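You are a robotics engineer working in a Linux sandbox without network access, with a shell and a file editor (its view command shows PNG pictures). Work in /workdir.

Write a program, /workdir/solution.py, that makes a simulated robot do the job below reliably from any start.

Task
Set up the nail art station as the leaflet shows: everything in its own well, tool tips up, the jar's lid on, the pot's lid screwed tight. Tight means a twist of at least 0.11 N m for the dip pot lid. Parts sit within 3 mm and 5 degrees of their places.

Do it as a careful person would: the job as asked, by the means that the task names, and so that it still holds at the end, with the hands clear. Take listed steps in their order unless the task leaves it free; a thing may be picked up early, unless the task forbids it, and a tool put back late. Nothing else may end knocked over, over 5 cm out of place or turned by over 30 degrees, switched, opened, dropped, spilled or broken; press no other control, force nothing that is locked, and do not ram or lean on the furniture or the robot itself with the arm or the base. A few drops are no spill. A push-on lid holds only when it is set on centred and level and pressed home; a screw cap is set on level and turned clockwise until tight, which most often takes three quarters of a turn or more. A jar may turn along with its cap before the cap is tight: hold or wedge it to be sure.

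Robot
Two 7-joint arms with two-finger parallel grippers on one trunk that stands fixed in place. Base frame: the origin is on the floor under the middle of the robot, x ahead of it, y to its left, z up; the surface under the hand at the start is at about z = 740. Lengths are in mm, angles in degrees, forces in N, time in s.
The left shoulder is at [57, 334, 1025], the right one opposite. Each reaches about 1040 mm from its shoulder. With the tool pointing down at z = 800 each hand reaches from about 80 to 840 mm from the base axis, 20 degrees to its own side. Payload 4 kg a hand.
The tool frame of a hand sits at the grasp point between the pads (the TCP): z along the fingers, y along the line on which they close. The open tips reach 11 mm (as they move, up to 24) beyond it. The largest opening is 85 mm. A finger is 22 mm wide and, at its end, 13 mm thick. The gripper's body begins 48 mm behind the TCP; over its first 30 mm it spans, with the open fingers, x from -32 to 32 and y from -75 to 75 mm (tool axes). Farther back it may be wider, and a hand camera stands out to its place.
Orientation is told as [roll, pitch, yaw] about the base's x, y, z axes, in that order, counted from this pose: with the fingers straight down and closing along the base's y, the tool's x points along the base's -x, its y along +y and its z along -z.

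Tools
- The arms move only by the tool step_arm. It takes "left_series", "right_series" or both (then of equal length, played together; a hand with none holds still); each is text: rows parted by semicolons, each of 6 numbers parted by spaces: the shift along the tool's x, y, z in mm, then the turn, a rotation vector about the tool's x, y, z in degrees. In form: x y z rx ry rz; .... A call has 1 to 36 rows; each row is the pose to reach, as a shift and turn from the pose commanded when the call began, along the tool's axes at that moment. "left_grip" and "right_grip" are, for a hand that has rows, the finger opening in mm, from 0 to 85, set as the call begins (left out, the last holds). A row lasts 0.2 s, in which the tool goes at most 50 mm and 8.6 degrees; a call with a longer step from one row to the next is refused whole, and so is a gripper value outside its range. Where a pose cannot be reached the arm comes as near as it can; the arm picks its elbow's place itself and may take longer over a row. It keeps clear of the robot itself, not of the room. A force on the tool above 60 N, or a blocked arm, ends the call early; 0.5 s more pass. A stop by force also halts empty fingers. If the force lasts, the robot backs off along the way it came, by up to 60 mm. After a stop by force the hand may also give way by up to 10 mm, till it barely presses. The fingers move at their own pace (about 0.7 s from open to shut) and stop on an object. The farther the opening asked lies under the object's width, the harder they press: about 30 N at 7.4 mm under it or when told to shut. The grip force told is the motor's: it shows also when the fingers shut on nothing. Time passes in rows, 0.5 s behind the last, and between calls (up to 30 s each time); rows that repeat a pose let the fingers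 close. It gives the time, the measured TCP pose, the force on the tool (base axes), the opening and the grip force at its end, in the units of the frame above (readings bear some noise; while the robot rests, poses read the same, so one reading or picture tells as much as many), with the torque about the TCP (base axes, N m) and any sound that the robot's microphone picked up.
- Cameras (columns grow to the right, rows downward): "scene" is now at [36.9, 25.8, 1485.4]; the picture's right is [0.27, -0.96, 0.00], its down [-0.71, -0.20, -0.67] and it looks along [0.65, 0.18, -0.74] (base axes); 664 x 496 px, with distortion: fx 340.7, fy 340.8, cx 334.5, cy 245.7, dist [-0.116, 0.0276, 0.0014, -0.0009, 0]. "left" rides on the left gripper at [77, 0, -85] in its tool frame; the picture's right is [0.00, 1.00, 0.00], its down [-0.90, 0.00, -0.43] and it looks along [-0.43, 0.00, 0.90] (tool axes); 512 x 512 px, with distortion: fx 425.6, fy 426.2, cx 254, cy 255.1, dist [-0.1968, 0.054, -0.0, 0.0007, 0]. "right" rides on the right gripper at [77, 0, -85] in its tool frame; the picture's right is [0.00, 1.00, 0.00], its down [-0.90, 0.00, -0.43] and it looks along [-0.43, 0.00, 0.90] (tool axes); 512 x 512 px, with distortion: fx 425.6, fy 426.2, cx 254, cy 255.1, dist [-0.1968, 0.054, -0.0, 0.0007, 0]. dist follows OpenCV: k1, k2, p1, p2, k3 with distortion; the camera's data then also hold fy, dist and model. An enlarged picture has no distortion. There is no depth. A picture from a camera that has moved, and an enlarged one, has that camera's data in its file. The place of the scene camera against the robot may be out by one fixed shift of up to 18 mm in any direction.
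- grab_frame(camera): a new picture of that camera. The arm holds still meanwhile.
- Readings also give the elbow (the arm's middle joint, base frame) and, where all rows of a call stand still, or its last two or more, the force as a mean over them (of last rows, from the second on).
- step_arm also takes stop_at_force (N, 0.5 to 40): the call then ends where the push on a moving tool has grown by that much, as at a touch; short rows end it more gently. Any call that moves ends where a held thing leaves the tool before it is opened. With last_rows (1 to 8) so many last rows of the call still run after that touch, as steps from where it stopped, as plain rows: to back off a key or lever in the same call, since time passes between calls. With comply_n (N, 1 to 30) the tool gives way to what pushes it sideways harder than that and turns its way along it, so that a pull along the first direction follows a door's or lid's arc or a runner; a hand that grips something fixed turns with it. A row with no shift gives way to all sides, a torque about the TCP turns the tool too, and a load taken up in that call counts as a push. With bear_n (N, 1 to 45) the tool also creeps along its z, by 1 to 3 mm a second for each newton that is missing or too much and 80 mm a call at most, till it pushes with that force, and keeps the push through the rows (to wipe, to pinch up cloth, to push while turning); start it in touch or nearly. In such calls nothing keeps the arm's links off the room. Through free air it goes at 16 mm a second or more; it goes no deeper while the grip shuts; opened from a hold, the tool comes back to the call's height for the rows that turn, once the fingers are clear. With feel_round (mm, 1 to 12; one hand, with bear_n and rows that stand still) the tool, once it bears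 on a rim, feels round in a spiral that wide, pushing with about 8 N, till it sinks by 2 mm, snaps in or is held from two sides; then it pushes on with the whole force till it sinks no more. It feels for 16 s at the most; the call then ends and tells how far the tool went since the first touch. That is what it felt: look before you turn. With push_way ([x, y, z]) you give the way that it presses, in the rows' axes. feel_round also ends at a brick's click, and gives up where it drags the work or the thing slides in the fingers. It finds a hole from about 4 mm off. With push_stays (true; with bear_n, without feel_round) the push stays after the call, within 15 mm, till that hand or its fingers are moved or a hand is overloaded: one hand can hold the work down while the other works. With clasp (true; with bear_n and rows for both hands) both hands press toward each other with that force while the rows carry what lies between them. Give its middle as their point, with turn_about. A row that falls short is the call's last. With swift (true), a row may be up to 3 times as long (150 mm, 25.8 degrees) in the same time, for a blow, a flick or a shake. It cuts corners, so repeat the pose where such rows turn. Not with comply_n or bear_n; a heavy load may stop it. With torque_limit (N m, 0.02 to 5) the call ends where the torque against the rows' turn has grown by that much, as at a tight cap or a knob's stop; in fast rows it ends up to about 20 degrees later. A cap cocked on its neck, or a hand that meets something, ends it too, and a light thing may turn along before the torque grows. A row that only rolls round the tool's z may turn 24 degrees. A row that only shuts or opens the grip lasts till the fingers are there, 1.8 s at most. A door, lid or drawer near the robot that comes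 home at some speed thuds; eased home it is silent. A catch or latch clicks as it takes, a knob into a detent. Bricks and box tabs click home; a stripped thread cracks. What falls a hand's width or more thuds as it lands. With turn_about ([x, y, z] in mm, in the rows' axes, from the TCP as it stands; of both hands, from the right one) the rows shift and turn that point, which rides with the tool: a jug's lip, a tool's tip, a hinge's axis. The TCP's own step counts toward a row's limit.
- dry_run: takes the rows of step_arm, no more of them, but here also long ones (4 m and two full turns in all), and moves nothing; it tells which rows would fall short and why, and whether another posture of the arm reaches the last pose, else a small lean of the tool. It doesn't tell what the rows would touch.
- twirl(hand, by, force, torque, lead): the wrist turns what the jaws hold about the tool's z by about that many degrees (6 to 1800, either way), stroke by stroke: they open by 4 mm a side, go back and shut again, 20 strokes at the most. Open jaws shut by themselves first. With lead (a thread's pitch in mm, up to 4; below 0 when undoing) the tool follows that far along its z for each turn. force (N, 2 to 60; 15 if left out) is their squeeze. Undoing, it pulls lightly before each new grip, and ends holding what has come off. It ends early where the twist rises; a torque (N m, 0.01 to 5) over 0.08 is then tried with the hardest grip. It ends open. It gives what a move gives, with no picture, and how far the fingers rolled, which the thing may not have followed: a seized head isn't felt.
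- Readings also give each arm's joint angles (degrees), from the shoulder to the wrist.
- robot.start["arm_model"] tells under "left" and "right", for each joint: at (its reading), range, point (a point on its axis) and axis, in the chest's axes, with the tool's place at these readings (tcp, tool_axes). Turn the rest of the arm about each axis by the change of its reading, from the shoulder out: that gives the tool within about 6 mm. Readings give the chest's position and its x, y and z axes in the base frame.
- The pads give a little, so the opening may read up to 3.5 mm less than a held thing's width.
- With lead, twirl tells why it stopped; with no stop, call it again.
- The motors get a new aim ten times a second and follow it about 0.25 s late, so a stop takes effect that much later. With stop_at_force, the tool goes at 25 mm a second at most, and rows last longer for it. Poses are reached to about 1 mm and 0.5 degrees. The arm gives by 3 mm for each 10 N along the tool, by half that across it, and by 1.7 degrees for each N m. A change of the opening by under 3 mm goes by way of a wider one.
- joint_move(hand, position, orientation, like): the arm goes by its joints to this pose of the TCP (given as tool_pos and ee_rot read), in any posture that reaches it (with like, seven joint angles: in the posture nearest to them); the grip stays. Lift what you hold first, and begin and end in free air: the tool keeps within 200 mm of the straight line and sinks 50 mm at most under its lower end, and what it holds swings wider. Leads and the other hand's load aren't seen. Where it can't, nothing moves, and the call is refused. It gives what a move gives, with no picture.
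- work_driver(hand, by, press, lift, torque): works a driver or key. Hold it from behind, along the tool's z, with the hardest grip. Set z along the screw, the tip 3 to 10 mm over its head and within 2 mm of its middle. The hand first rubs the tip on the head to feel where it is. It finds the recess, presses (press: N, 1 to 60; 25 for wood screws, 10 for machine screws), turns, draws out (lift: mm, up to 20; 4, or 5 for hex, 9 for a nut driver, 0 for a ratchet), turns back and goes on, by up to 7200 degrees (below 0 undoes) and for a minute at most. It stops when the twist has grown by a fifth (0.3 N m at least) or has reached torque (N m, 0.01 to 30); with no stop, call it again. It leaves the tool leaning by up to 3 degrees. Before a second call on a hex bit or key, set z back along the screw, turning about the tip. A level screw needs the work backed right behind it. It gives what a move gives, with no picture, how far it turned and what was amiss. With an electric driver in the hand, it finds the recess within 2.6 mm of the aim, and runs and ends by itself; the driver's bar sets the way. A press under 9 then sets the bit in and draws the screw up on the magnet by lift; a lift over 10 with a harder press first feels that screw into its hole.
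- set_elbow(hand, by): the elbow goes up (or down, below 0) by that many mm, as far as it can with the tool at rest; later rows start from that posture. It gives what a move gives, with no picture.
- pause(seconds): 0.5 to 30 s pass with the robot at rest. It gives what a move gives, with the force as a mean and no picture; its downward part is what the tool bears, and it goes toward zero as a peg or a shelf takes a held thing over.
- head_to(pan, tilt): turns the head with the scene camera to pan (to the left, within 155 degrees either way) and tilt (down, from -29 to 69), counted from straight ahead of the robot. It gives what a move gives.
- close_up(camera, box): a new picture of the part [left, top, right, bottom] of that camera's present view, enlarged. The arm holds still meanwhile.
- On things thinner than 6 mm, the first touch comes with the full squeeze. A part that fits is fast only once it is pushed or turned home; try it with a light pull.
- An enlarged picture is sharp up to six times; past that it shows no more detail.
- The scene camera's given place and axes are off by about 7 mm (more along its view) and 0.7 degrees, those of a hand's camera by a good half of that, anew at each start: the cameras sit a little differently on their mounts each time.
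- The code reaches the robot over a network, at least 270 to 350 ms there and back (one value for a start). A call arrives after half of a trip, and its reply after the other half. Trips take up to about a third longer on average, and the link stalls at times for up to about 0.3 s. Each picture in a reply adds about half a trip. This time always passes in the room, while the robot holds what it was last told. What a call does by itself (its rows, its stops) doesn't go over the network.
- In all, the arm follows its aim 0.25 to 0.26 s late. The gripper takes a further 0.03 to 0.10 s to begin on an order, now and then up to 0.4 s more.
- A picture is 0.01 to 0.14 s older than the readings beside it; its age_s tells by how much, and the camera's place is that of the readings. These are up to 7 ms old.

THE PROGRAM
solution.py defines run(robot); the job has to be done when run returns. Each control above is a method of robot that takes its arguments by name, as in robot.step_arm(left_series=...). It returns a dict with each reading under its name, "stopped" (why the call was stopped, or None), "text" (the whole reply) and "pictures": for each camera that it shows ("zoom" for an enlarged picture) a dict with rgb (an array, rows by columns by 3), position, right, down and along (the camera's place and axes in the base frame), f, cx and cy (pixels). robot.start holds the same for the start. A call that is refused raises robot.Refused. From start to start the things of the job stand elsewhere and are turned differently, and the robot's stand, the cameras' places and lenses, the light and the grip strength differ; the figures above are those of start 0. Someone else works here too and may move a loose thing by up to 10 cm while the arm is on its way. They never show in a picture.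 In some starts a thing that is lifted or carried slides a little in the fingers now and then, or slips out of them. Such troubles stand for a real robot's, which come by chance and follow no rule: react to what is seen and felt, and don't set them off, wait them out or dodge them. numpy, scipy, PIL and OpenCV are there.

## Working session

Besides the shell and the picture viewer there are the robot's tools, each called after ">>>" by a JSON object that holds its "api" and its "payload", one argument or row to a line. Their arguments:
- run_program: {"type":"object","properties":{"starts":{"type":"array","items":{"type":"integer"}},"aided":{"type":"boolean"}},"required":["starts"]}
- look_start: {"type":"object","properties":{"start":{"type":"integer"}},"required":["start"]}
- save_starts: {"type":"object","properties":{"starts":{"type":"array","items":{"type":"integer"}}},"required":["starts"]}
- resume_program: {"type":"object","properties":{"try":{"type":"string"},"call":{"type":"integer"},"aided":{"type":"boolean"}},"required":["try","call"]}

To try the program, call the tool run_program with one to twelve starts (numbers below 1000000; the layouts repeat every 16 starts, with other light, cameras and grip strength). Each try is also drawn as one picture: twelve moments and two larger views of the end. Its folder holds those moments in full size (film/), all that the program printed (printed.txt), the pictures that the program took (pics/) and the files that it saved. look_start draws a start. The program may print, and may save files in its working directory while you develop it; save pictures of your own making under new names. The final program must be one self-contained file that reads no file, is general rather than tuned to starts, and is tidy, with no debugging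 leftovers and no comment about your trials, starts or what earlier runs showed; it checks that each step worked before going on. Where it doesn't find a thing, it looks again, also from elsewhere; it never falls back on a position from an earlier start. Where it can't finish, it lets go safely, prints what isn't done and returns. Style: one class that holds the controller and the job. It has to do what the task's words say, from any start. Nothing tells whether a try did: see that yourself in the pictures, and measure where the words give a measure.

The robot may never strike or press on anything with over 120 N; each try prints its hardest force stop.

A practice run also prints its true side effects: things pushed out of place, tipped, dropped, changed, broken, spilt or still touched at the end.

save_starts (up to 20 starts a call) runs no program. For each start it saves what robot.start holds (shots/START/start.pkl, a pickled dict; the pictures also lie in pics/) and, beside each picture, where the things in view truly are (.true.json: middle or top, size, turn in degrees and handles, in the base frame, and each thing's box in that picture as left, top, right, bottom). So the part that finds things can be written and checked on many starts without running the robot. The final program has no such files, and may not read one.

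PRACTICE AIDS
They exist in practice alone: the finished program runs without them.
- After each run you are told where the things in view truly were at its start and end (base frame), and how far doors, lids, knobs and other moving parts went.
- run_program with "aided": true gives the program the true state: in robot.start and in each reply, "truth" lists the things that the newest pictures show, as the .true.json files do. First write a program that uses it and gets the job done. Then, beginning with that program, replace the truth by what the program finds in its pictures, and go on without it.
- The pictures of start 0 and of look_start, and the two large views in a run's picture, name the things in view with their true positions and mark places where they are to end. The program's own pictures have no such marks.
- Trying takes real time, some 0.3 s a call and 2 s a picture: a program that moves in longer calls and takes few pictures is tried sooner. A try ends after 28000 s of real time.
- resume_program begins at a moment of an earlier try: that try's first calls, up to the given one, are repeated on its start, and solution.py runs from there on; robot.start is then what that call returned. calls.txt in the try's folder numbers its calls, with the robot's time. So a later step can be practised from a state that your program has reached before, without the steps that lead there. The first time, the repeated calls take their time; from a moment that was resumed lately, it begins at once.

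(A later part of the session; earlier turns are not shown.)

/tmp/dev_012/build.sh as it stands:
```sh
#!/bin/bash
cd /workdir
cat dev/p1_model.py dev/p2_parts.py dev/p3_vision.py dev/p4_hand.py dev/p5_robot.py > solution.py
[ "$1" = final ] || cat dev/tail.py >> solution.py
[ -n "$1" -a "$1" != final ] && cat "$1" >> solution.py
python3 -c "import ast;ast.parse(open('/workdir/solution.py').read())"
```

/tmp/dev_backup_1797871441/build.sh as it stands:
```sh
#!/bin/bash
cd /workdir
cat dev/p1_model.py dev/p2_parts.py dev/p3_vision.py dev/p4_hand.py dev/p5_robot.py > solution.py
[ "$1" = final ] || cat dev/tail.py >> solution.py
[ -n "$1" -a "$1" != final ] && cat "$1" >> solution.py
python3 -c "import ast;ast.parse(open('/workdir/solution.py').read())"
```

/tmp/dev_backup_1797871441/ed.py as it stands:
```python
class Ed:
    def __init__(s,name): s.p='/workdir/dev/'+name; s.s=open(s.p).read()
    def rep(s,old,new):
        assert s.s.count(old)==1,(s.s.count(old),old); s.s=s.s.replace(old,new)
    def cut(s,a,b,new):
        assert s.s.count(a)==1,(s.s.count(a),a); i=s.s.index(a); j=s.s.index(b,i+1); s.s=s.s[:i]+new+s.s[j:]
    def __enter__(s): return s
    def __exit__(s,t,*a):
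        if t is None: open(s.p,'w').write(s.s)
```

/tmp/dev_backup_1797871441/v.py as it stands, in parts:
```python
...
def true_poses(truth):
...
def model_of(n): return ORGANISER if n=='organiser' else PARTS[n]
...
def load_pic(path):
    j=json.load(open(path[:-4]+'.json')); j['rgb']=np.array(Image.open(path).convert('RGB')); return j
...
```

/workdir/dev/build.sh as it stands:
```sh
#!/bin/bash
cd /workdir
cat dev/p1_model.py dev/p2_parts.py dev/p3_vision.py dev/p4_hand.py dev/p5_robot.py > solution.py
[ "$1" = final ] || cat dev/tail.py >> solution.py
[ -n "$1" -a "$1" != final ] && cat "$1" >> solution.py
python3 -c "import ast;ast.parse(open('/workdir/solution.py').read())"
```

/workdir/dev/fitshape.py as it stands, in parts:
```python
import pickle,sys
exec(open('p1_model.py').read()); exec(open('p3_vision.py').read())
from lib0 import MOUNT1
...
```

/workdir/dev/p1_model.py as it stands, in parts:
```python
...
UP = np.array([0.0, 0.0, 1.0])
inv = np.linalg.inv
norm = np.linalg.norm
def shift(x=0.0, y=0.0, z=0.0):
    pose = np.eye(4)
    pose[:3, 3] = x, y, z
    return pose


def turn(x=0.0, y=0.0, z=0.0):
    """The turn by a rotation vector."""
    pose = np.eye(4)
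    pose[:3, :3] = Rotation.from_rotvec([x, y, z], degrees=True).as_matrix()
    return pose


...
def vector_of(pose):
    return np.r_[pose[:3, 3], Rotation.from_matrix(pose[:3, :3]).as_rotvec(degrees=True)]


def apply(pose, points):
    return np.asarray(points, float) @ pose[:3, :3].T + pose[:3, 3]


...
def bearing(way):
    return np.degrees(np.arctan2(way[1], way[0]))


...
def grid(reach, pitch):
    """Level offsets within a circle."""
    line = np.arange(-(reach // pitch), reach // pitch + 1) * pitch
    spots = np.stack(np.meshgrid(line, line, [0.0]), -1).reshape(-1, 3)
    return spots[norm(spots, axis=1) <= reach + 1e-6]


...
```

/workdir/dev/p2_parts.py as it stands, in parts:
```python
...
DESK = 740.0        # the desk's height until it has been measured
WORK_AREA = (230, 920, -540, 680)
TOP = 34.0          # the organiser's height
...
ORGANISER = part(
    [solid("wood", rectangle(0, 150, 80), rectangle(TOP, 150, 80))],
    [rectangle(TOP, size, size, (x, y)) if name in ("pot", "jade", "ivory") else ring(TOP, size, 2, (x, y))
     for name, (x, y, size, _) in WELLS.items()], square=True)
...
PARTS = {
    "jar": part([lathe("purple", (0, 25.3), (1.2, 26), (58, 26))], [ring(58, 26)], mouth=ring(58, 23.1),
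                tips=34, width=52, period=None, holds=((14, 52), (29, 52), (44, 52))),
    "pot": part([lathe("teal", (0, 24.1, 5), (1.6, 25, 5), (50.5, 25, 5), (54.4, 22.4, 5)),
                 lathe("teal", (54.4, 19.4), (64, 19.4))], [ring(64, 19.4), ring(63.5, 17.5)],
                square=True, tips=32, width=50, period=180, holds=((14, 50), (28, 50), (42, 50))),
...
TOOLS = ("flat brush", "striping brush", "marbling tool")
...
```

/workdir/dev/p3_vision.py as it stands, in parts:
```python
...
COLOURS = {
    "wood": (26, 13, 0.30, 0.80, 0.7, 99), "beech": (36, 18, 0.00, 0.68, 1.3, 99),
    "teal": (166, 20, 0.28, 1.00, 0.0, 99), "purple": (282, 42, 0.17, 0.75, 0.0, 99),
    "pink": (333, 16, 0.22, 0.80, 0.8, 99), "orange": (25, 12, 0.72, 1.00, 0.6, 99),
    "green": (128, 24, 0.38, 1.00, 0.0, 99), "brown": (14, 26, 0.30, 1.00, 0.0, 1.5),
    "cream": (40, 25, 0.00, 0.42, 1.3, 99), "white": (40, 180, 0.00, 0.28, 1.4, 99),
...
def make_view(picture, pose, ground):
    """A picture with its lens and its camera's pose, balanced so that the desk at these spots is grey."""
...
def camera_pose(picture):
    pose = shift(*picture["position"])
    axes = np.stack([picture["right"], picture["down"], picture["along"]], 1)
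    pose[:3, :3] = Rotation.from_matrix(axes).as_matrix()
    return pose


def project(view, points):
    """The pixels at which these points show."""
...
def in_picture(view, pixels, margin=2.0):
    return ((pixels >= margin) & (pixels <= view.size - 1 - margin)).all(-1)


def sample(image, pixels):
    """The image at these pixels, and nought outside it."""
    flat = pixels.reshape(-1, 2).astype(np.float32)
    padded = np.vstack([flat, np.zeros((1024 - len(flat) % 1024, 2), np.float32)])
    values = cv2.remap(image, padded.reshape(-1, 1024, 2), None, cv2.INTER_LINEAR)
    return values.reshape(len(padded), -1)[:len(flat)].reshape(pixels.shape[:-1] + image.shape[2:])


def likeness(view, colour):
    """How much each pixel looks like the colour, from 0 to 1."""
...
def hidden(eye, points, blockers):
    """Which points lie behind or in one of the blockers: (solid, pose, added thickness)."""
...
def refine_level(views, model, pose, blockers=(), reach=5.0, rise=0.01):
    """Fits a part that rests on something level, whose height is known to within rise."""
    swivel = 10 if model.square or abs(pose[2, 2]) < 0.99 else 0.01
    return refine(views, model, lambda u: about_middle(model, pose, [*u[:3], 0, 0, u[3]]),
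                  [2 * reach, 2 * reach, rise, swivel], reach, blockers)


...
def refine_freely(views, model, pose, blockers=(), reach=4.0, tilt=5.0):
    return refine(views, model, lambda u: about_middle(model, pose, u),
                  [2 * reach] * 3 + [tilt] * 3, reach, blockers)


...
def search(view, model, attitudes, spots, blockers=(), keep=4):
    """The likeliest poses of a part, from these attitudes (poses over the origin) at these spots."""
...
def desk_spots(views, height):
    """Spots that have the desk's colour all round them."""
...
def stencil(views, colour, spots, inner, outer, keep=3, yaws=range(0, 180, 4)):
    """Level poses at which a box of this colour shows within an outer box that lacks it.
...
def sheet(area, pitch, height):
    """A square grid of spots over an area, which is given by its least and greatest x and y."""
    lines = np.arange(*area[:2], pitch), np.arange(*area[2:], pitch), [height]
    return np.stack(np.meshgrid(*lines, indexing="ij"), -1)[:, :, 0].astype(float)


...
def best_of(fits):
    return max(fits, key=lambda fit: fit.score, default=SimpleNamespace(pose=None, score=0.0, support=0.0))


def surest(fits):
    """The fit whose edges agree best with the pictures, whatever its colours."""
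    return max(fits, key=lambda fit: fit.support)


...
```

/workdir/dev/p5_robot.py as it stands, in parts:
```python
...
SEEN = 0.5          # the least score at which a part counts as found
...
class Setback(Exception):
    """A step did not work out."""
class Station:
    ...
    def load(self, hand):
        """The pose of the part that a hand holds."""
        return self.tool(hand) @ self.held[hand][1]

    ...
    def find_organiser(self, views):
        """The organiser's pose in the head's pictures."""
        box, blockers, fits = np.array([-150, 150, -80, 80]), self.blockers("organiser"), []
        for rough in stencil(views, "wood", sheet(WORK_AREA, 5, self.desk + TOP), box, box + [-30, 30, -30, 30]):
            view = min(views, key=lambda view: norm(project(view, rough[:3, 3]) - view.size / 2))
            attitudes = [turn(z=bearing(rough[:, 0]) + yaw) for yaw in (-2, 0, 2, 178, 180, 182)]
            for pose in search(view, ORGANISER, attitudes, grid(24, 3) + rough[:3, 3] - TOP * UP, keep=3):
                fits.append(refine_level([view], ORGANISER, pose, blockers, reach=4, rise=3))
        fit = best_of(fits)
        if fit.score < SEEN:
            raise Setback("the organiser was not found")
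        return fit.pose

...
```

>>> {"api": "save_starts", "payload": {
  "starts": [540,541,542,543,544,545,546,547,548,549,550,551,552,553,554,555,556,557,558,559]
}}

```text
shots/540: start.pkl, pics/000_scene.true.json, pics/000_right.true.json, pics/000_left.true.json
shots/541: start.pkl, pics/000_scene.true.json, pics/000_right.true.json, pics/000_left.true.json
shots/542: start.pkl, pics/000_scene.true.json, pics/000_right.true.json, pics/000_left.true.json
shots/543: start.pkl, pics/000_scene.true.json, pics/000_right.true.json, pics/000_left.true.json
shots/544: start.pkl, pics/000_scene.true.json, pics/000_right.true.json, pics/000_left.true.json
shots/545: start.pkl, pics/000_scene.true.json, pics/000_right.true.json, pics/000_left.true.json
shots/546: start.pkl, pics/000_scene.true.json, pics/000_right.true.json, pics/000_left.true.json
shots/547: start.pkl, pics/000_scene.true.json, pics/000_right.true.json, pics/000_left.true.json
shots/548: start.pkl, pics/000_scene.true.json, pics/000_right.true.json, pics/000_left.true.json
shots/549: start.pkl, pics/000_scene.true.json, pics/000_right.true.json, pics/000_left.true.json
shots/550: start.pkl, pics/000_scene.true.json, pics/000_right.true.json, pics/000_left.true.json
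shots/551: start.pkl, pics/000_scene.true.json, pics/000_right.true.json, pics/000_left.true.json
shots/552: start.pkl, pics/000_scene.true.json, pics/000_right.true.json, pics/000_left.true.json
shots/553: start.pkl, pics/000_scene.true.json, pics/000_right.true.json, pics/000_left.true.json
shots/554: start.pkl, pics/000_scene.true.json, pics/000_right.true.json, pics/000_left.true.json
shots/555: start.pkl, pics/000_scene.true.json, pics/000_right.true.json, pics/000_left.true.json
shots/556: start.pkl, pics/000_scene.true.json, pics/000_right.true.json, pics/000_left.true.json
shots/557: start.pkl, pics/000_scene.true.json, pics/000_right.true.json, pics/000_left.true.json
shots/558: start.pkl, pics/000_scene.true.json, pics/000_right.true.json, pics/000_left.true.json
shots/559: start.pkl, pics/000_scene.true.json, pics/000_right.true.json, pics/000_left.true.json
```

>>> {"api": "save_starts", "payload": {
  "starts": [560,561,562,563,564,565,566,567,568,569,570,571,572,573,574,575,576,577,578,579]
}}

```text
shots/560: start.pkl, pics/000_scene.true.json, pics/000_right.true.json, pics/000_left.true.json
shots/561: start.pkl, pics/000_scene.true.json, pics/000_right.true.json, pics/000_left.true.json
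shots/562: start.pkl, pics/000_scene.true.json, pics/000_right.true.json, pics/000_left.true.json
shots/563: start.pkl, pics/000_scene.true.json, pics/000_right.true.json, pics/000_left.true.json
shots/564: start.pkl, pics/000_scene.true.json, pics/000_right.true.json, pics/000_left.true.json
shots/565: start.pkl, pics/000_scene.true.json, pics/000_right.true.json, pics/000_left.true.json
shots/566: start.pkl, pics/000_scene.true.json, pics/000_right.true.json, pics/000_left.true.json
shots/567: start.pkl, pics/000_scene.true.json, pics/000_right.true.json, pics/000_left.true.json
shots/568: start.pkl, pics/000_scene.true.json, pics/000_right.true.json, pics/000_left.true.json
shots/569: start.pkl, pics/000_scene.true.json, pics/000_right.true.json, pics/000_left.true.json
shots/570: start.pkl, pics/000_scene.true.json, pics/000_right.true.json, pics/000_left.true.json
shots/571: start.pkl, pics/000_scene.true.json, pics/000_right.true.json, pics/000_left.true.json
shots/572: start.pkl, pics/000_scene.true.json, pics/000_right.true.json, pics/000_left.true.json
shots/573: start.pkl, pics/000_scene.true.json, pics/000_right.true.json, pics/000_left.true.json
shots/574: start.pkl, pics/000_scene.true.json, pics/000_right.true.json, pics/000_left.true.json
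shots/575: start.pkl, pics/000_scene.true.json, pics/000_right.true.json, pics/000_left.true.json
shots/576: start.pkl, pics/000_scene.true.json, pics/000_right.true.json, pics/000_left.true.json
shots/577: start.pkl, pics/000_scene.true.json, pics/000_right.true.json, pics/000_left.true.json
shots/578: start.pkl, pics/000_scene.true.json, pics/000_right.true.json, pics/000_left.true.json
shots/579: start.pkl, pics/000_scene.true.json, pics/000_right.true.json, pics/000_left.true.json
```

>>> {"api": "save_starts", "payload": {
  "starts": [580,581,582,583,584,585,586,587,588,589,590,591,592,593,594,595,596,597,598,599]
}}

```text
shots/580: start.pkl, pics/000_scene.true.json, pics/000_right.true.json, pics/000_left.true.json
shots/581: start.pkl, pics/000_scene.true.json, pics/000_right.true.json, pics/000_left.true.json
shots/582: start.pkl, pics/000_scene.true.json, pics/000_right.true.json, pics/000_left.true.json
shots/583: start.pkl, pics/000_scene.true.json, pics/000_right.true.json, pics/000_left.true.json
shots/584: start.pkl, pics/000_scene.true.json, pics/000_right.true.json, pics/000_left.true.json
shots/585: start.pkl, pics/000_scene.true.json, pics/000_right.true.json, pics/000_left.true.json
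shots/586: start.pkl, pics/000_scene.true.json, pics/000_right.true.json, pics/000_left.true.json
shots/587: start.pkl, pics/000_scene.true.json, pics/000_right.true.json, pics/000_left.true.json
shots/588: start.pkl, pics/000_scene.true.json, pics/000_right.true.json, pics/000_left.true.json
shots/589: start.pkl, pics/000_scene.true.json, pics/000_right.true.json, pics/000_left.true.json
shots/590: start.pkl, pics/000_scene.true.json, pics/000_right.true.json, pics/000_left.true.json
shots/591: start.pkl, pics/000_scene.true.json, pics/000_right.true.json, pics/000_left.true.json
shots/592: start.pkl, pics/000_scene.true.json, pics/000_right.true.json, pics/000_left.true.json
shots/593: start.pkl, pics/000_scene.true.json, pics/000_right.true.json, pics/000_left.true.json
shots/594: start.pkl, pics/000_scene.true.json, pics/000_right.true.json, pics/000_left.true.json
shots/595: start.pkl, pics/000_scene.true.json, pics/000_right.true.json, pics/000_left.true.json
shots/596: start.pkl, pics/000_scene.true.json, pics/000_right.true.json, pics/000_left.true.json
shots/597: start.pkl, pics/000_scene.true.json, pics/000_right.true.json, pics/000_left.true.json
shots/598: start.pkl, pics/000_scene.true.json, pics/000_right.true.json, pics/000_left.true.json
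shots/599: start.pkl, pics/000_scene.true.json, pics/000_right.true.json, pics/000_left.true.json
```

```bash
cd /workdir/dev; python3 -c "
import json
j=json.load(open('/workdir/shots/199/pics/000_scene.true.json'))
print(type(j)); print(j[0] if isinstance(j,list) else list(j)[:5]); print([t['name'] for t in j])
"; cat mont.py; df -h /workdir | tail -1
```

```text
<class 'dict'>
['time_s', 'things']
import sys,cv2,numpy as np
# mont.py out cols scale files...
out,cols,sc=sys.argv[1],int(sys.argv[2]),float(sys.argv[3])
ims=[]
for f in sys.argv[4:]:
    i=cv2.imread(f); i=cv2.resize(i,None,fx=sc,fy=sc,interpolation=cv2.INTER_AREA if sc<1 else cv2.INTER_CUBIC)
    cv2.putText(i,'/'.join(f.split('/')[-3::2])[-34:-4],(3,12),0,0.4,(0,255,255),1)
    ims.append(i)
H=max(i.shape[0] for i in ims);W=max(i.shape[1] for i in ims)
rows=(len(ims)+cols-1)//cols
M=np.zeros((rows*H,cols*W,3),np.uint8)
for k,i in enumerate(ims):
    M[k//cols*H:k//cols*H+i.shape[0],k%cols*W:k%cols*W+i.shape[1]]=i
cv2.imwrite(out,M)
/dev/vda        252G  9.3G   72G  12% /Traceback (most recent call last):
  File "<string>", line 4, in <module>
    print(type(j)); print(j[0] if isinstance(j,list) else list(j)[:5]); print([t['name'] for t in j])
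                                                                               ~^^^^^^^^
TypeError: string indices must be integers, not 'str'
```

```bash
cd /workdir/dev; cat > t44.py <<'E'
exec(open('v.py').read())
import os
from multiprocessing import Pool
def one(s):
    pic=load_pic(f'/workdir/shots/{s}/pics/000_scene.png')
    T=true_poses(json.load(open(f'/workdir/shots/{s}/pics/000_scene.true.json'))['things'])
    pose=camera_pose(pic)
    v=make_view(pic,pose,np.zeros((0,3)))
    org=T['organiser']
    fit=surest([refine_freely([v],ORGANISER,shift(*n)@org,reach=8,tilt=0.5) for n in [(0,0,0),(8,0,0),(-8,0,0),(0,8,0),(0,-8,0)]])
    err=org@inv(fit.pose)
    pose=err@pose
    g=sheet((300,680,-300,400),20,740).reshape(-1,3)
    v0=make_view(pic,pose,np.zeros((0,3)))
    v=make_view(pic,pose,g)
    px=project(v,g); raw=sample(v.rgb,px[in_picture(v,px)])
    out=dict(s=s,sup=fit.support,score=fit.score,level=v.level,level0=v0.level,desk=np.median(raw,0),dlo=np.percentile(raw.mean(1),10),dhi=np.percentile(raw.mean(1),90))
    pts=apply(org,[(x,0,TOP) for x in np.linspace(-140,140,15)])
    out['wood']=np.median(sample(v.hsv,project(v,pts)),0); out['wood0']=np.median(sample(v0.hsv,project(v,pts)),0); out['woodrgb']=np.median(sample(v.rgb,project(v,pts)),0)
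    out['woodlike']=sample(likeness(v0,'wood'),project(v,pts)).mean()
    return out
S=sorted(int(d) for d in os.listdir('/workdir/shots'))
with Pool(2) as p: R=p.map(one,S)
pickle.dump(R,open('/tmp/light.pkl','wb'))
E
time python3 t44.py; python3 - <<'E'
import pickle,numpy as np
np.set_printoptions(suppress=True,precision=2,linewidth=200)
R=pickle.load(open('/tmp/light.pkl','rb'))
def show(k,f,n=8):
    Q=sorted(R,key=f); print(k,'pct',np.percentile([f(r) for r in R],[0,2,10,50,90,98,100]),'low',[r['s'] for r in Q[:n]],'high',[r['s'] for r in Q[-n:][::-1]])
show('sup',lambda r:r['sup']);show('level',lambda r:r['level']);show('ratio',lambda r:r['dhi']/r['dlo'])
show('wood s',lambda r:r['wood'][1]);show('wood0 s',lambda r:r['wood0'][1]);show('wood h',lambda r:r['wood'][0]);show('wood v',lambda r:r['wood'][2]);show('wood v/l',lambda r:r['wood'][2]/r['level']);show('like',lambda r:r['woodlike'])
show('desk r/b',lambda r:r['desk'][0]/r['desk'][2]);show('desk g',lambda r:2*r['desk'][1]/(r['desk'][0]+r['desk'][2]))
print([r for r in R if r['s']==199])
E
```

```text
sup pct [0.21 0.35 0.45 0.96 0.98 0.98 0.99] low [411, 488, 591, 437, 404, 432, 451, 541] high [549, 471, 440, 447, 531, 485, 533, 311]
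level pct [ 34.2   45.06  52.15  74.22  94.05 108.51 122.58] low [409, 454, 496, 554, 533, 522, 313, 537] high [491, 443, 573, 467, 315, 519, 11, 595]
ratio pct [2.12 2.48 2.75 3.59 4.89 6.78 8.1 ] low [448, 430, 457, 510, 404, 437, 542, 424] high [199, 10, 432, 310, 489, 8, 11, 578]
wood s pct [0.07 0.19 0.3  0.43 0.48 0.5  0.53] low [512, 542, 478, 414, 464, 466, 446, 302] high [541, 437, 507, 597, 477, 7, 448, 458]
wood0 s pct [0.2  0.25 0.31 0.38 0.45 0.48 0.5 ] low [512, 199, 589, 420, 470, 432, 10, 561] high [531, 533, 564, 527, 448, 404, 567, 430]
wood h pct [ 10.88  22.57  25.7   29.22  32.1  109.27 347.32] low [514, 466, 318, 414, 589, 594, 317, 557] high [590, 542, 446, 512, 478, 432, 484, 416]
wood v pct [ 94.57 110.47 135.96 179.22 229.7  252.26 254.68] low [466, 454, 527, 14, 411, 409, 533, 540] high [420, 484, 416, 443, 436, 491, 568, 467]
wood v/l pct [1.7  1.82 1.97 2.45 2.99 3.44 3.67] low [199, 461, 421, 317, 557, 589, 541, 466] high [473, 508, 500, 569, 9, 313, 574, 584]
like pct [0.3  0.69 0.97 1.   1.   1.   1.  ] low [512, 589, 199, 470, 10, 561, 420, 432] high [599, 598, 597, 596, 595, 591, 590, 588]
desk r/b pct [0.81 0.85 0.91 1.05 1.31 1.63 1.86] low [582, 532, 595, 504, 420, 502, 470, 400] high [496, 462, 494, 446, 478, 590, 530, 510]
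desk g pct [0.93 0.94 0.95 0.97 1.03 1.06 1.12] low [493, 591, 518, 440, 304, 576, 463, 560] high [466, 530, 512, 461, 464, 318, 594, 558]
[{'s': 199, 'sup': np.float64(0.9674045936577205), 'score': np.float64(0.5123191061242869), 'level': np.float32(95.23991), 'level0': np.float32(78.036415), 'desk': array([81.53, 79.67, 80.44], dtype=float32), 'dlo': np.float32(18.301645), 'dhi': np.float32(148.26654), 'wood': array([ 23.87,   0.28, 161.47], dtype=float32), 'wood0': array([ 18.18,   0.22, 156.2 ], dtype=float32), 'woodrgb': array([158.71, 135.27, 120.44], dtype=float32), 'woodlike': np.float32(0.4792668)}]
real	1m36.786s
user	2m49.307s
sys	0m6.492s
```

```bash
cd /workdir/dev; F=""; for s in 512 542 478 414 464 466 446 589 420 484 409 454 496 491 582 530; do F="$F ../shots/$s/pics/000_scene.png"; done; python3 mont.py /tmp/a.png 4 0.6 $F
```

```text
(no output)
```

View /tmp/a.png

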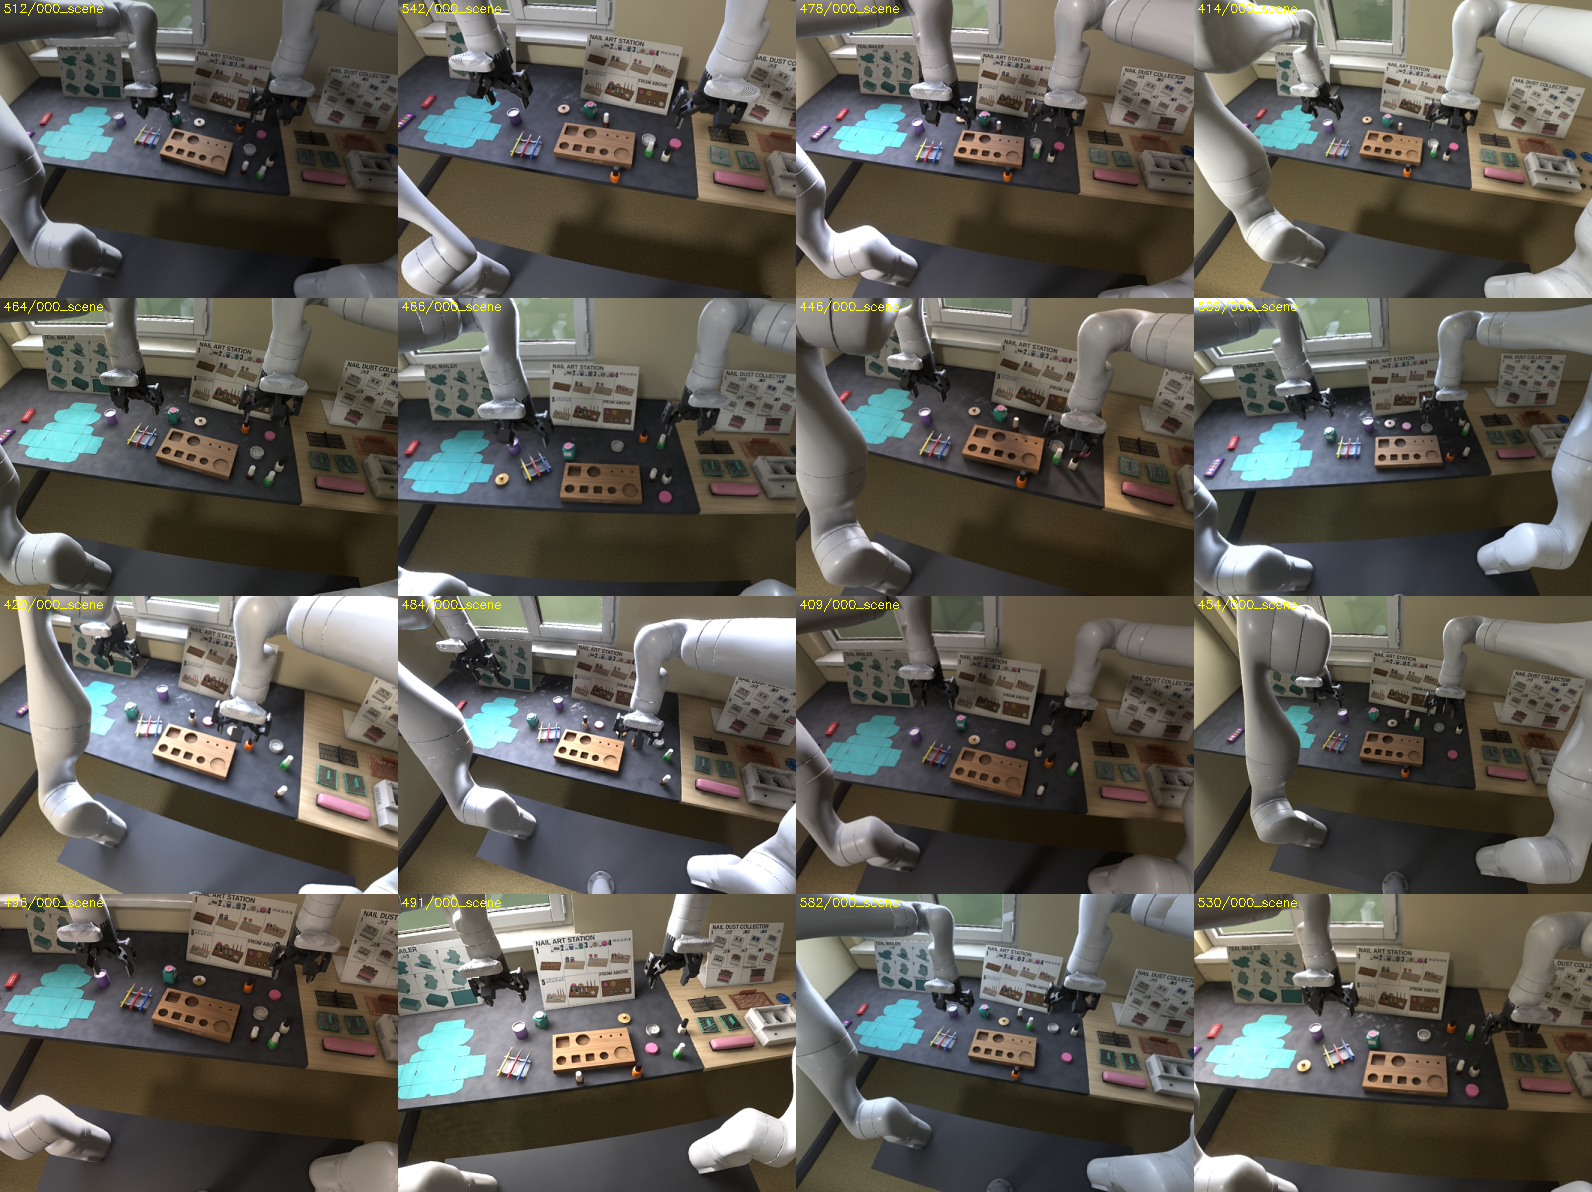

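```bash
cd /workdir/dev; cat > t45.py <<'E'
exec(open('v.py').read())
import os
from multiprocessing import Pool
box=np.array([-150,150,-80,80])
def one(s):
    pic=load_pic(f'/workdir/shots/{s}/pics/000_scene.png')
    T=true_poses(json.load(open(f'/workdir/shots/{s}/pics/000_scene.true.json'))['things'])
    org=T['organiser']; out={'s':s}
    for key,c in (('old',(26,13,0.30,0.80,0.7,99)),('new',(26,14,0.22,0.80,0.9,99))):
        COLOURS['wood']=c
        view=make_view(pic,camera_pose(pic),np.zeros((0,3))); L=[]
        for k,rough in enumerate(stencil([view],"wood",sheet(WORK_AREA,5,DESK+TOP),box,box+[-30,30,-30,30])):
            att=[turn(z=bearing(rough[:,0])+y) for y in (-2,0,2,178,180,182)]
            for pose in search(view,ORGANISER,att,grid(24,3)+rough[:3,3]-TOP*UP,keep=3):
                f=refine_level([view],ORGANISER,pose,[],reach=4,rise=3)
                d=vector_of(inv(org)@f.pose); L.append((norm(d[:3])<45 and abs(d[5])<5,round(f.score,2),round(f.support,2),k))
        out[key]=L
    return out
S=sorted(int(d) for d in os.listdir('/workdir/shots'))
with Pool(2) as p: R=p.map(one,S)
pickle.dump(R,open('/tmp/org.pkl','wb'))
for key in ('old','new'):
    good=[(max([(x[1],x[2],x[3]) for x in r[key] if x[0]],default=(0,0,0)),max([(x[1],x[2]) for x in r[key] if not x[0]],default=(0,0)),r['s']) for r in R]
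    print(key,'worst',[(s,*map(float,g),*map(float,b)) for g,b,s in sorted(good)[:10]])
    print('  min support',sorted((float(g[1]),s) for g,b,s in good)[:8]); print('  wrong max',sorted((max([float(x[2]) for x in r[key] if not x[0]],default=0),r['s']) for r in R)[-5:],sorted((float(b[0]),s) for g,b,s in good)[-5:])
E
time python3 t45.py
```

```text
Still running in the background as job /tmp/bash_jobs.1000/19021532e153 (pid 7719).
```

```bash
cat /tmp/bash_jobs.1000/19021532e153/stdout /tmp/bash_jobs.1000/19021532e153/stderr
```

```text
old worst [(512, 0.0, 0.0, 0.0, 0.35, 0.34), (589, 0.5, 0.97, 1.0, 0.42, 0.59), (199, 0.51, 0.97, 1.0, 0.44, 0.38), (470, 0.66, 0.95, 0.0, 0.51, 0.56), (10, 0.66, 0.97, 0.0, 0.5, 0.55), (412, 0.68, 0.95, 0.0, 0.51, 0.54), (497, 0.69, 0.63, 0.0, 0.58, 0.51), (478, 0.71, 0.94, 0.0, 0.56, 0.59), (460, 0.71, 0.96, 0.0, 0.53, 0.54), (432, 0.73, 0.89, 0.0, 0.54, 0.45)]
  min support [(0.0, 512), (0.63, 497), (0.88, 574), (0.89, 432), (0.89, 598), (0.9, 491), (0.9, 544), (0.91, 14)]
  wrong max [(0.62, 454), (0.62, 476), (0.62, 550), (0.63, 12), (0.63, 596)] [(0.76, 533), (0.76, 580), (0.76, 584), (0.77, 476), (0.77, 564)]
new worst [(589, 0.56, 0.97, 0.0, 0.49, 0.45), (497, 0.58, 0.56, 0.0, 0.51, 0.38), (512, 0.61, 0.96, 0.0, 0.44, 0.43), (199, 0.61, 0.97, 0.0, 0.51, 0.44), (10, 0.66, 0.97, 0.0, 0.5, 0.43), (432, 0.73, 0.89, 0.0, 0.49, 0.4), (470, 0.73, 0.95, 0.0, 0.55, 0.56), (4, 0.74, 0.92, 0.0, 0.55, 0.52), (416, 0.74, 0.92, 0.0, 0.59, 0.59), (505, 0.75, 0.78, 0.0, 0.6, 0.53)]
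  min support [(0.56, 497), (0.78, 505), (0.88, 574), (0.89, 432), (0.89, 598), (0.9, 544), (0.91, 14), (0.91, 428)]
  wrong max [(0.62, 454), (0.62, 476), (0.62, 550), (0.63, 12), (0.63, 596)] [(0.75, 404), (0.75, 423), (0.75, 537), (0.76, 533), (0.76, 584)]

real	10m50.420s
user	15m2.904s
sys	0m8.093s
```

```bash
cd /workdir/dev; python3 - <<'E'
from ed import Ed
with Ed('p3_vision.py') as e:
    e.rep('"wood": (26, 13, 0.30, 0.80, 0.7, 99)','"wood": (26, 14, 0.22, 0.80, 0.9, 99)')
with Ed('p5_robot.py') as e:
    e.rep('''        fit = best_of(fits)
        if fit.score < SEEN:
            raise Setback("the organiser was not found")
''','''        fit = max(fits, key=lambda fit: fit.score + fit.support, default=None)
        if fit is None or max(fit.score, fit.support - 0.2) < SEEN:     # uneven light takes from its colour
            raise Setback("the organiser was not found")
''')
E
cat > t46.py <<'E'
exec(open('v.py').read())
import os
from multiprocessing import Pool
def setup(s):
    pic=load_pic(f'/workdir/shots/{s}/pics/000_scene.png')
    T=true_poses(json.load(open(f'/workdir/shots/{s}/pics/000_scene.true.json'))['things'])
    pose=camera_pose(pic); v=make_view(pic,pose,np.zeros((0,3))); org=T['organiser']
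    att=[turn(z=bearing(org[:,0]))]
    fit=surest([refine_freely([v],ORGANISER,p,reach=5,tilt=0.3) for p in [org]+search(v,ORGANISER,att,grid(36,3)+org[:3,3],keep=3)])
    pose=org@inv(fit.pose)@pose
    v=make_view(pic,pose,np.zeros((0,3)))
    g=desk_spots([v],740.); g=g[~hidden(pose[:3,3],g,[(ORGANISER.solids[0],org,20)])]
    return pose,g,T,fit.support
S=sorted(int(d) for d in os.listdir('/workdir/shots'))
with Pool(2) as p: R=dict(zip(S,p.map(setup,S)))
pickle.dump(R,open('/tmp/setup.pkl','wb'))
print(sorted((round(float(r[3]),2),s) for s,r in R.items())[:6]); print(sorted((len(r[1]),s) for s,r in R.items())[:12], np.median([len(r[1]) for r in R.values()]))
E
cat > t47.py <<'E'
exec(open('v.py').read())
from multiprocessing import Pool
R=pickle.load(open('/tmp/setup.pkl','rb'))
def one(s):
    pose,g,T,_=R[s]; pic=load_pic(f'/workdir/shots/{s}/pics/000_scene.png'); v=make_view(pic,pose,g); out={}
    for n,m in PARTS.items():
        if n not in T: continue
        bl=[(b,T[k],1.5) for k in T if k!=n for b in model_of(k).solids]
        f=refine_level([v],m,T[n],bl,reach=4)
        b=m.solids[0]; pts=apply(f.pose,b.middle+0.5*(b.corners[::3]-b.middle)*([1,1,.5] if n not in TOOLS else [0,0,1]))
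        px=project(v,pts)
        out[n]=(f.score,f.support,sample(likeness(v,b.colour),px).mean(),np.median(sample(v.hsv,px),0),v.level)
    return out
with Pool(2) as p: Q=dict(zip(R,p.map(one,list(R))))
pickle.dump(Q,open('/tmp/parts.pkl','wb'))
for n in PARTS:
    L=sorted((q[n][0]**2/q[n][1],s,q[n]) for s,q in Q.items() if n in q and q[n][1]>0.6)
    print(n,len(L),'colour pct',np.percentile([l[0] for l in L],[2,10,50]).round(2),COLOURS[PARTS[n].solids[0].colour])
    print('   ',' | '.join('%d c%.2f h%.0f s%.2f v%.1f'%(s,c,q[3][0],q[3][1],q[3][2]/q[4]) for c,s,q in L[:5]))
E
export OMP_NUM_THREADS=1 OPENBLAS_NUM_THREADS=1; time python3 t46.py; time python3 t47.py
```

```text
[(0.45, 199), (0.64, 497), (0.89, 432), (0.89, 574), (0.89, 598), (0.9, 428)]
[(696, 590), (698, 446), (708, 430), (709, 318), (719, 494), (746, 14), (751, 478), (783, 461), (794, 462), (801, 496), (805, 464), (810, 528)] 1058.5
jar 227 colour pct [0.24 0.34 0.51] (282, 42, 0.17, 0.75, 0.0, 99)
    536 c0.00 h37 s0.19 v0.5 | 568 c0.08 h32 s0.20 v0.3 | 472 c0.17 h217 s0.09 v0.8 | 488 c0.20 h100 s0.10 v0.6 | 445 c0.24 h268 s0.14 v2.3
pot 233 colour pct [0.33 0.4  0.48] (166, 20, 0.28, 1.0, 0.0, 99)
    412 c0.27 h185 s0.59 v1.2 | 590 c0.30 h161 s0.51 v1.2 | 432 c0.31 h159 s0.29 v0.7 | 508 c0.32 h164 s0.50 v1.2 | 594 c0.32 h178 s0.34 v1.6
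jar lid 229 colour pct [0.49 0.54 0.75] (36, 18, 0.0, 0.68, 1.3, 99)
    10 c0.14 h32 s0.59 v1.0 | 512 c0.17 h217 s0.18 v3.8 | 478 c0.31 h31 s0.21 v2.7 | 308 c0.44 h36 s0.34 v1.9 | 520 c0.48 h51 s0.26 v4.8
pot lid 231 colour pct [0.57 0.78 0.89] (333, 16, 0.22, 0.8, 0.8, 99)
    12 c0.33 h160 s0.32 v0.6 | 515 c0.39 h354 s0.52 v1.8 | 460 c0.40 h197 s0.17 v0.6 | 508 c0.54 h343 s0.26 v1.2 | 420 c0.57 h301 s0.01 v2.2
saucer 233 colour pct [0.18 0.5  0.86] (40, 25, 0.0, 0.42, 1.3, 99)
    512 c0.00 h217 s0.21 v1.9 | 489 c0.02 h82 s0.10 v1.0 | 555 c0.08 h46 s0.11 v1.1 | 301 c0.09 h45 s0.15 v1.1 | 10 c0.12 h33 s0.15 v1.2
cocoa 235 colour pct [0.43 0.58 0.73] (14, 26, 0.3, 1.0, 0.0, 1.5)
    11 c0.28 h33 s0.20 v0.9 | 598 c0.36 h21 s0.30 v0.6 | 432 c0.41 h26 s0.18 v0.8 | 569 c0.42 h112 s0.06 v2.5 | 199 c0.42 h32 s0.21 v0.6
jade 235 colour pct [0.65 0.72 0.8 ] (128, 24, 0.38, 1.0, 0.0, 99)
    598 c0.20 h241 s0.09 v0.5 | 498 c0.21 h83 s0.06 v0.8 | 578 c0.40 h125 s0.43 v0.7 | 5 c0.63 h114 s0.29 v1.0 | 574 c0.63 h123 s0.40 v1.1
ivory 234 colour pct [0.32 0.54 0.85] (40, 25, 0.0, 0.42, 1.3, 99)
    598 c0.11 h34 s0.15 v0.9 | 530 c0.28 h50 s0.20 v1.3 | 516 c0.29 h25 s0.29 v1.2 | 555 c0.30 h43 s0.26 v1.2 | 532 c0.30 h32 s0.21 v1.2
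amber 233 colour pct [0.56 0.71 0.78] (25, 12, 0.72, 1.0, 0.6, 99)
    418 c0.10 h23 s0.14 v0.6 | 400 c0.42 h26 s0.36 v0.5 | 4 c0.50 h20 s0.63 v1.0 | 458 c0.51 h22 s0.74 v1.8 | 532 c0.52 h22 s0.75 v1.5
flat brush 233 colour pct [0.26 0.39 0.68] (52, 11, 0.36, 1.0, 1.0, 99)
    8 c0.11 h65 s0.15 v2.6 | 512 c0.12 h99 s0.17 v3.5 | 438 c0.16 h56 s0.17 v2.1 | 310 c0.18 h55 s0.17 v2.6 | 315 c0.25 h51 s0.20 v2.9
striping brush 235 colour pct [0.37 0.47 0.62] (221, 16, 0.42, 1.0, 0.5, 99)
    416 c0.22 h222 s0.33 v1.6 | 199 c0.25 h218 s0.18 v2.7 | 432 c0.25 h220 s0.43 v1.8 | 576 c0.31 h218 s0.29 v2.3 | 509 c0.36 h216 s0.36 v1.8
marbling tool 234 colour pct [0.23 0.36 0.57] (352, 14, 0.5, 1.0, 0.6, 99)
    416 c0.10 h341 s0.24 v1.5 | 432 c0.16 h349 s0.34 v1.9 | 509 c0.18 h347 s0.36 v1.6 | 8 c0.20 h352 s0.39 v2.1 | 438 c0.23 h345 s0.43 v1.4
real	1m51.598s
user	2m28.637s
sys	0m9.855s

real	3m59.550s
user	5m56.544s
sys	0m4.403s
```

```bash
cd /workdir/dev; ./build.sh
```

```text
(no output)
```

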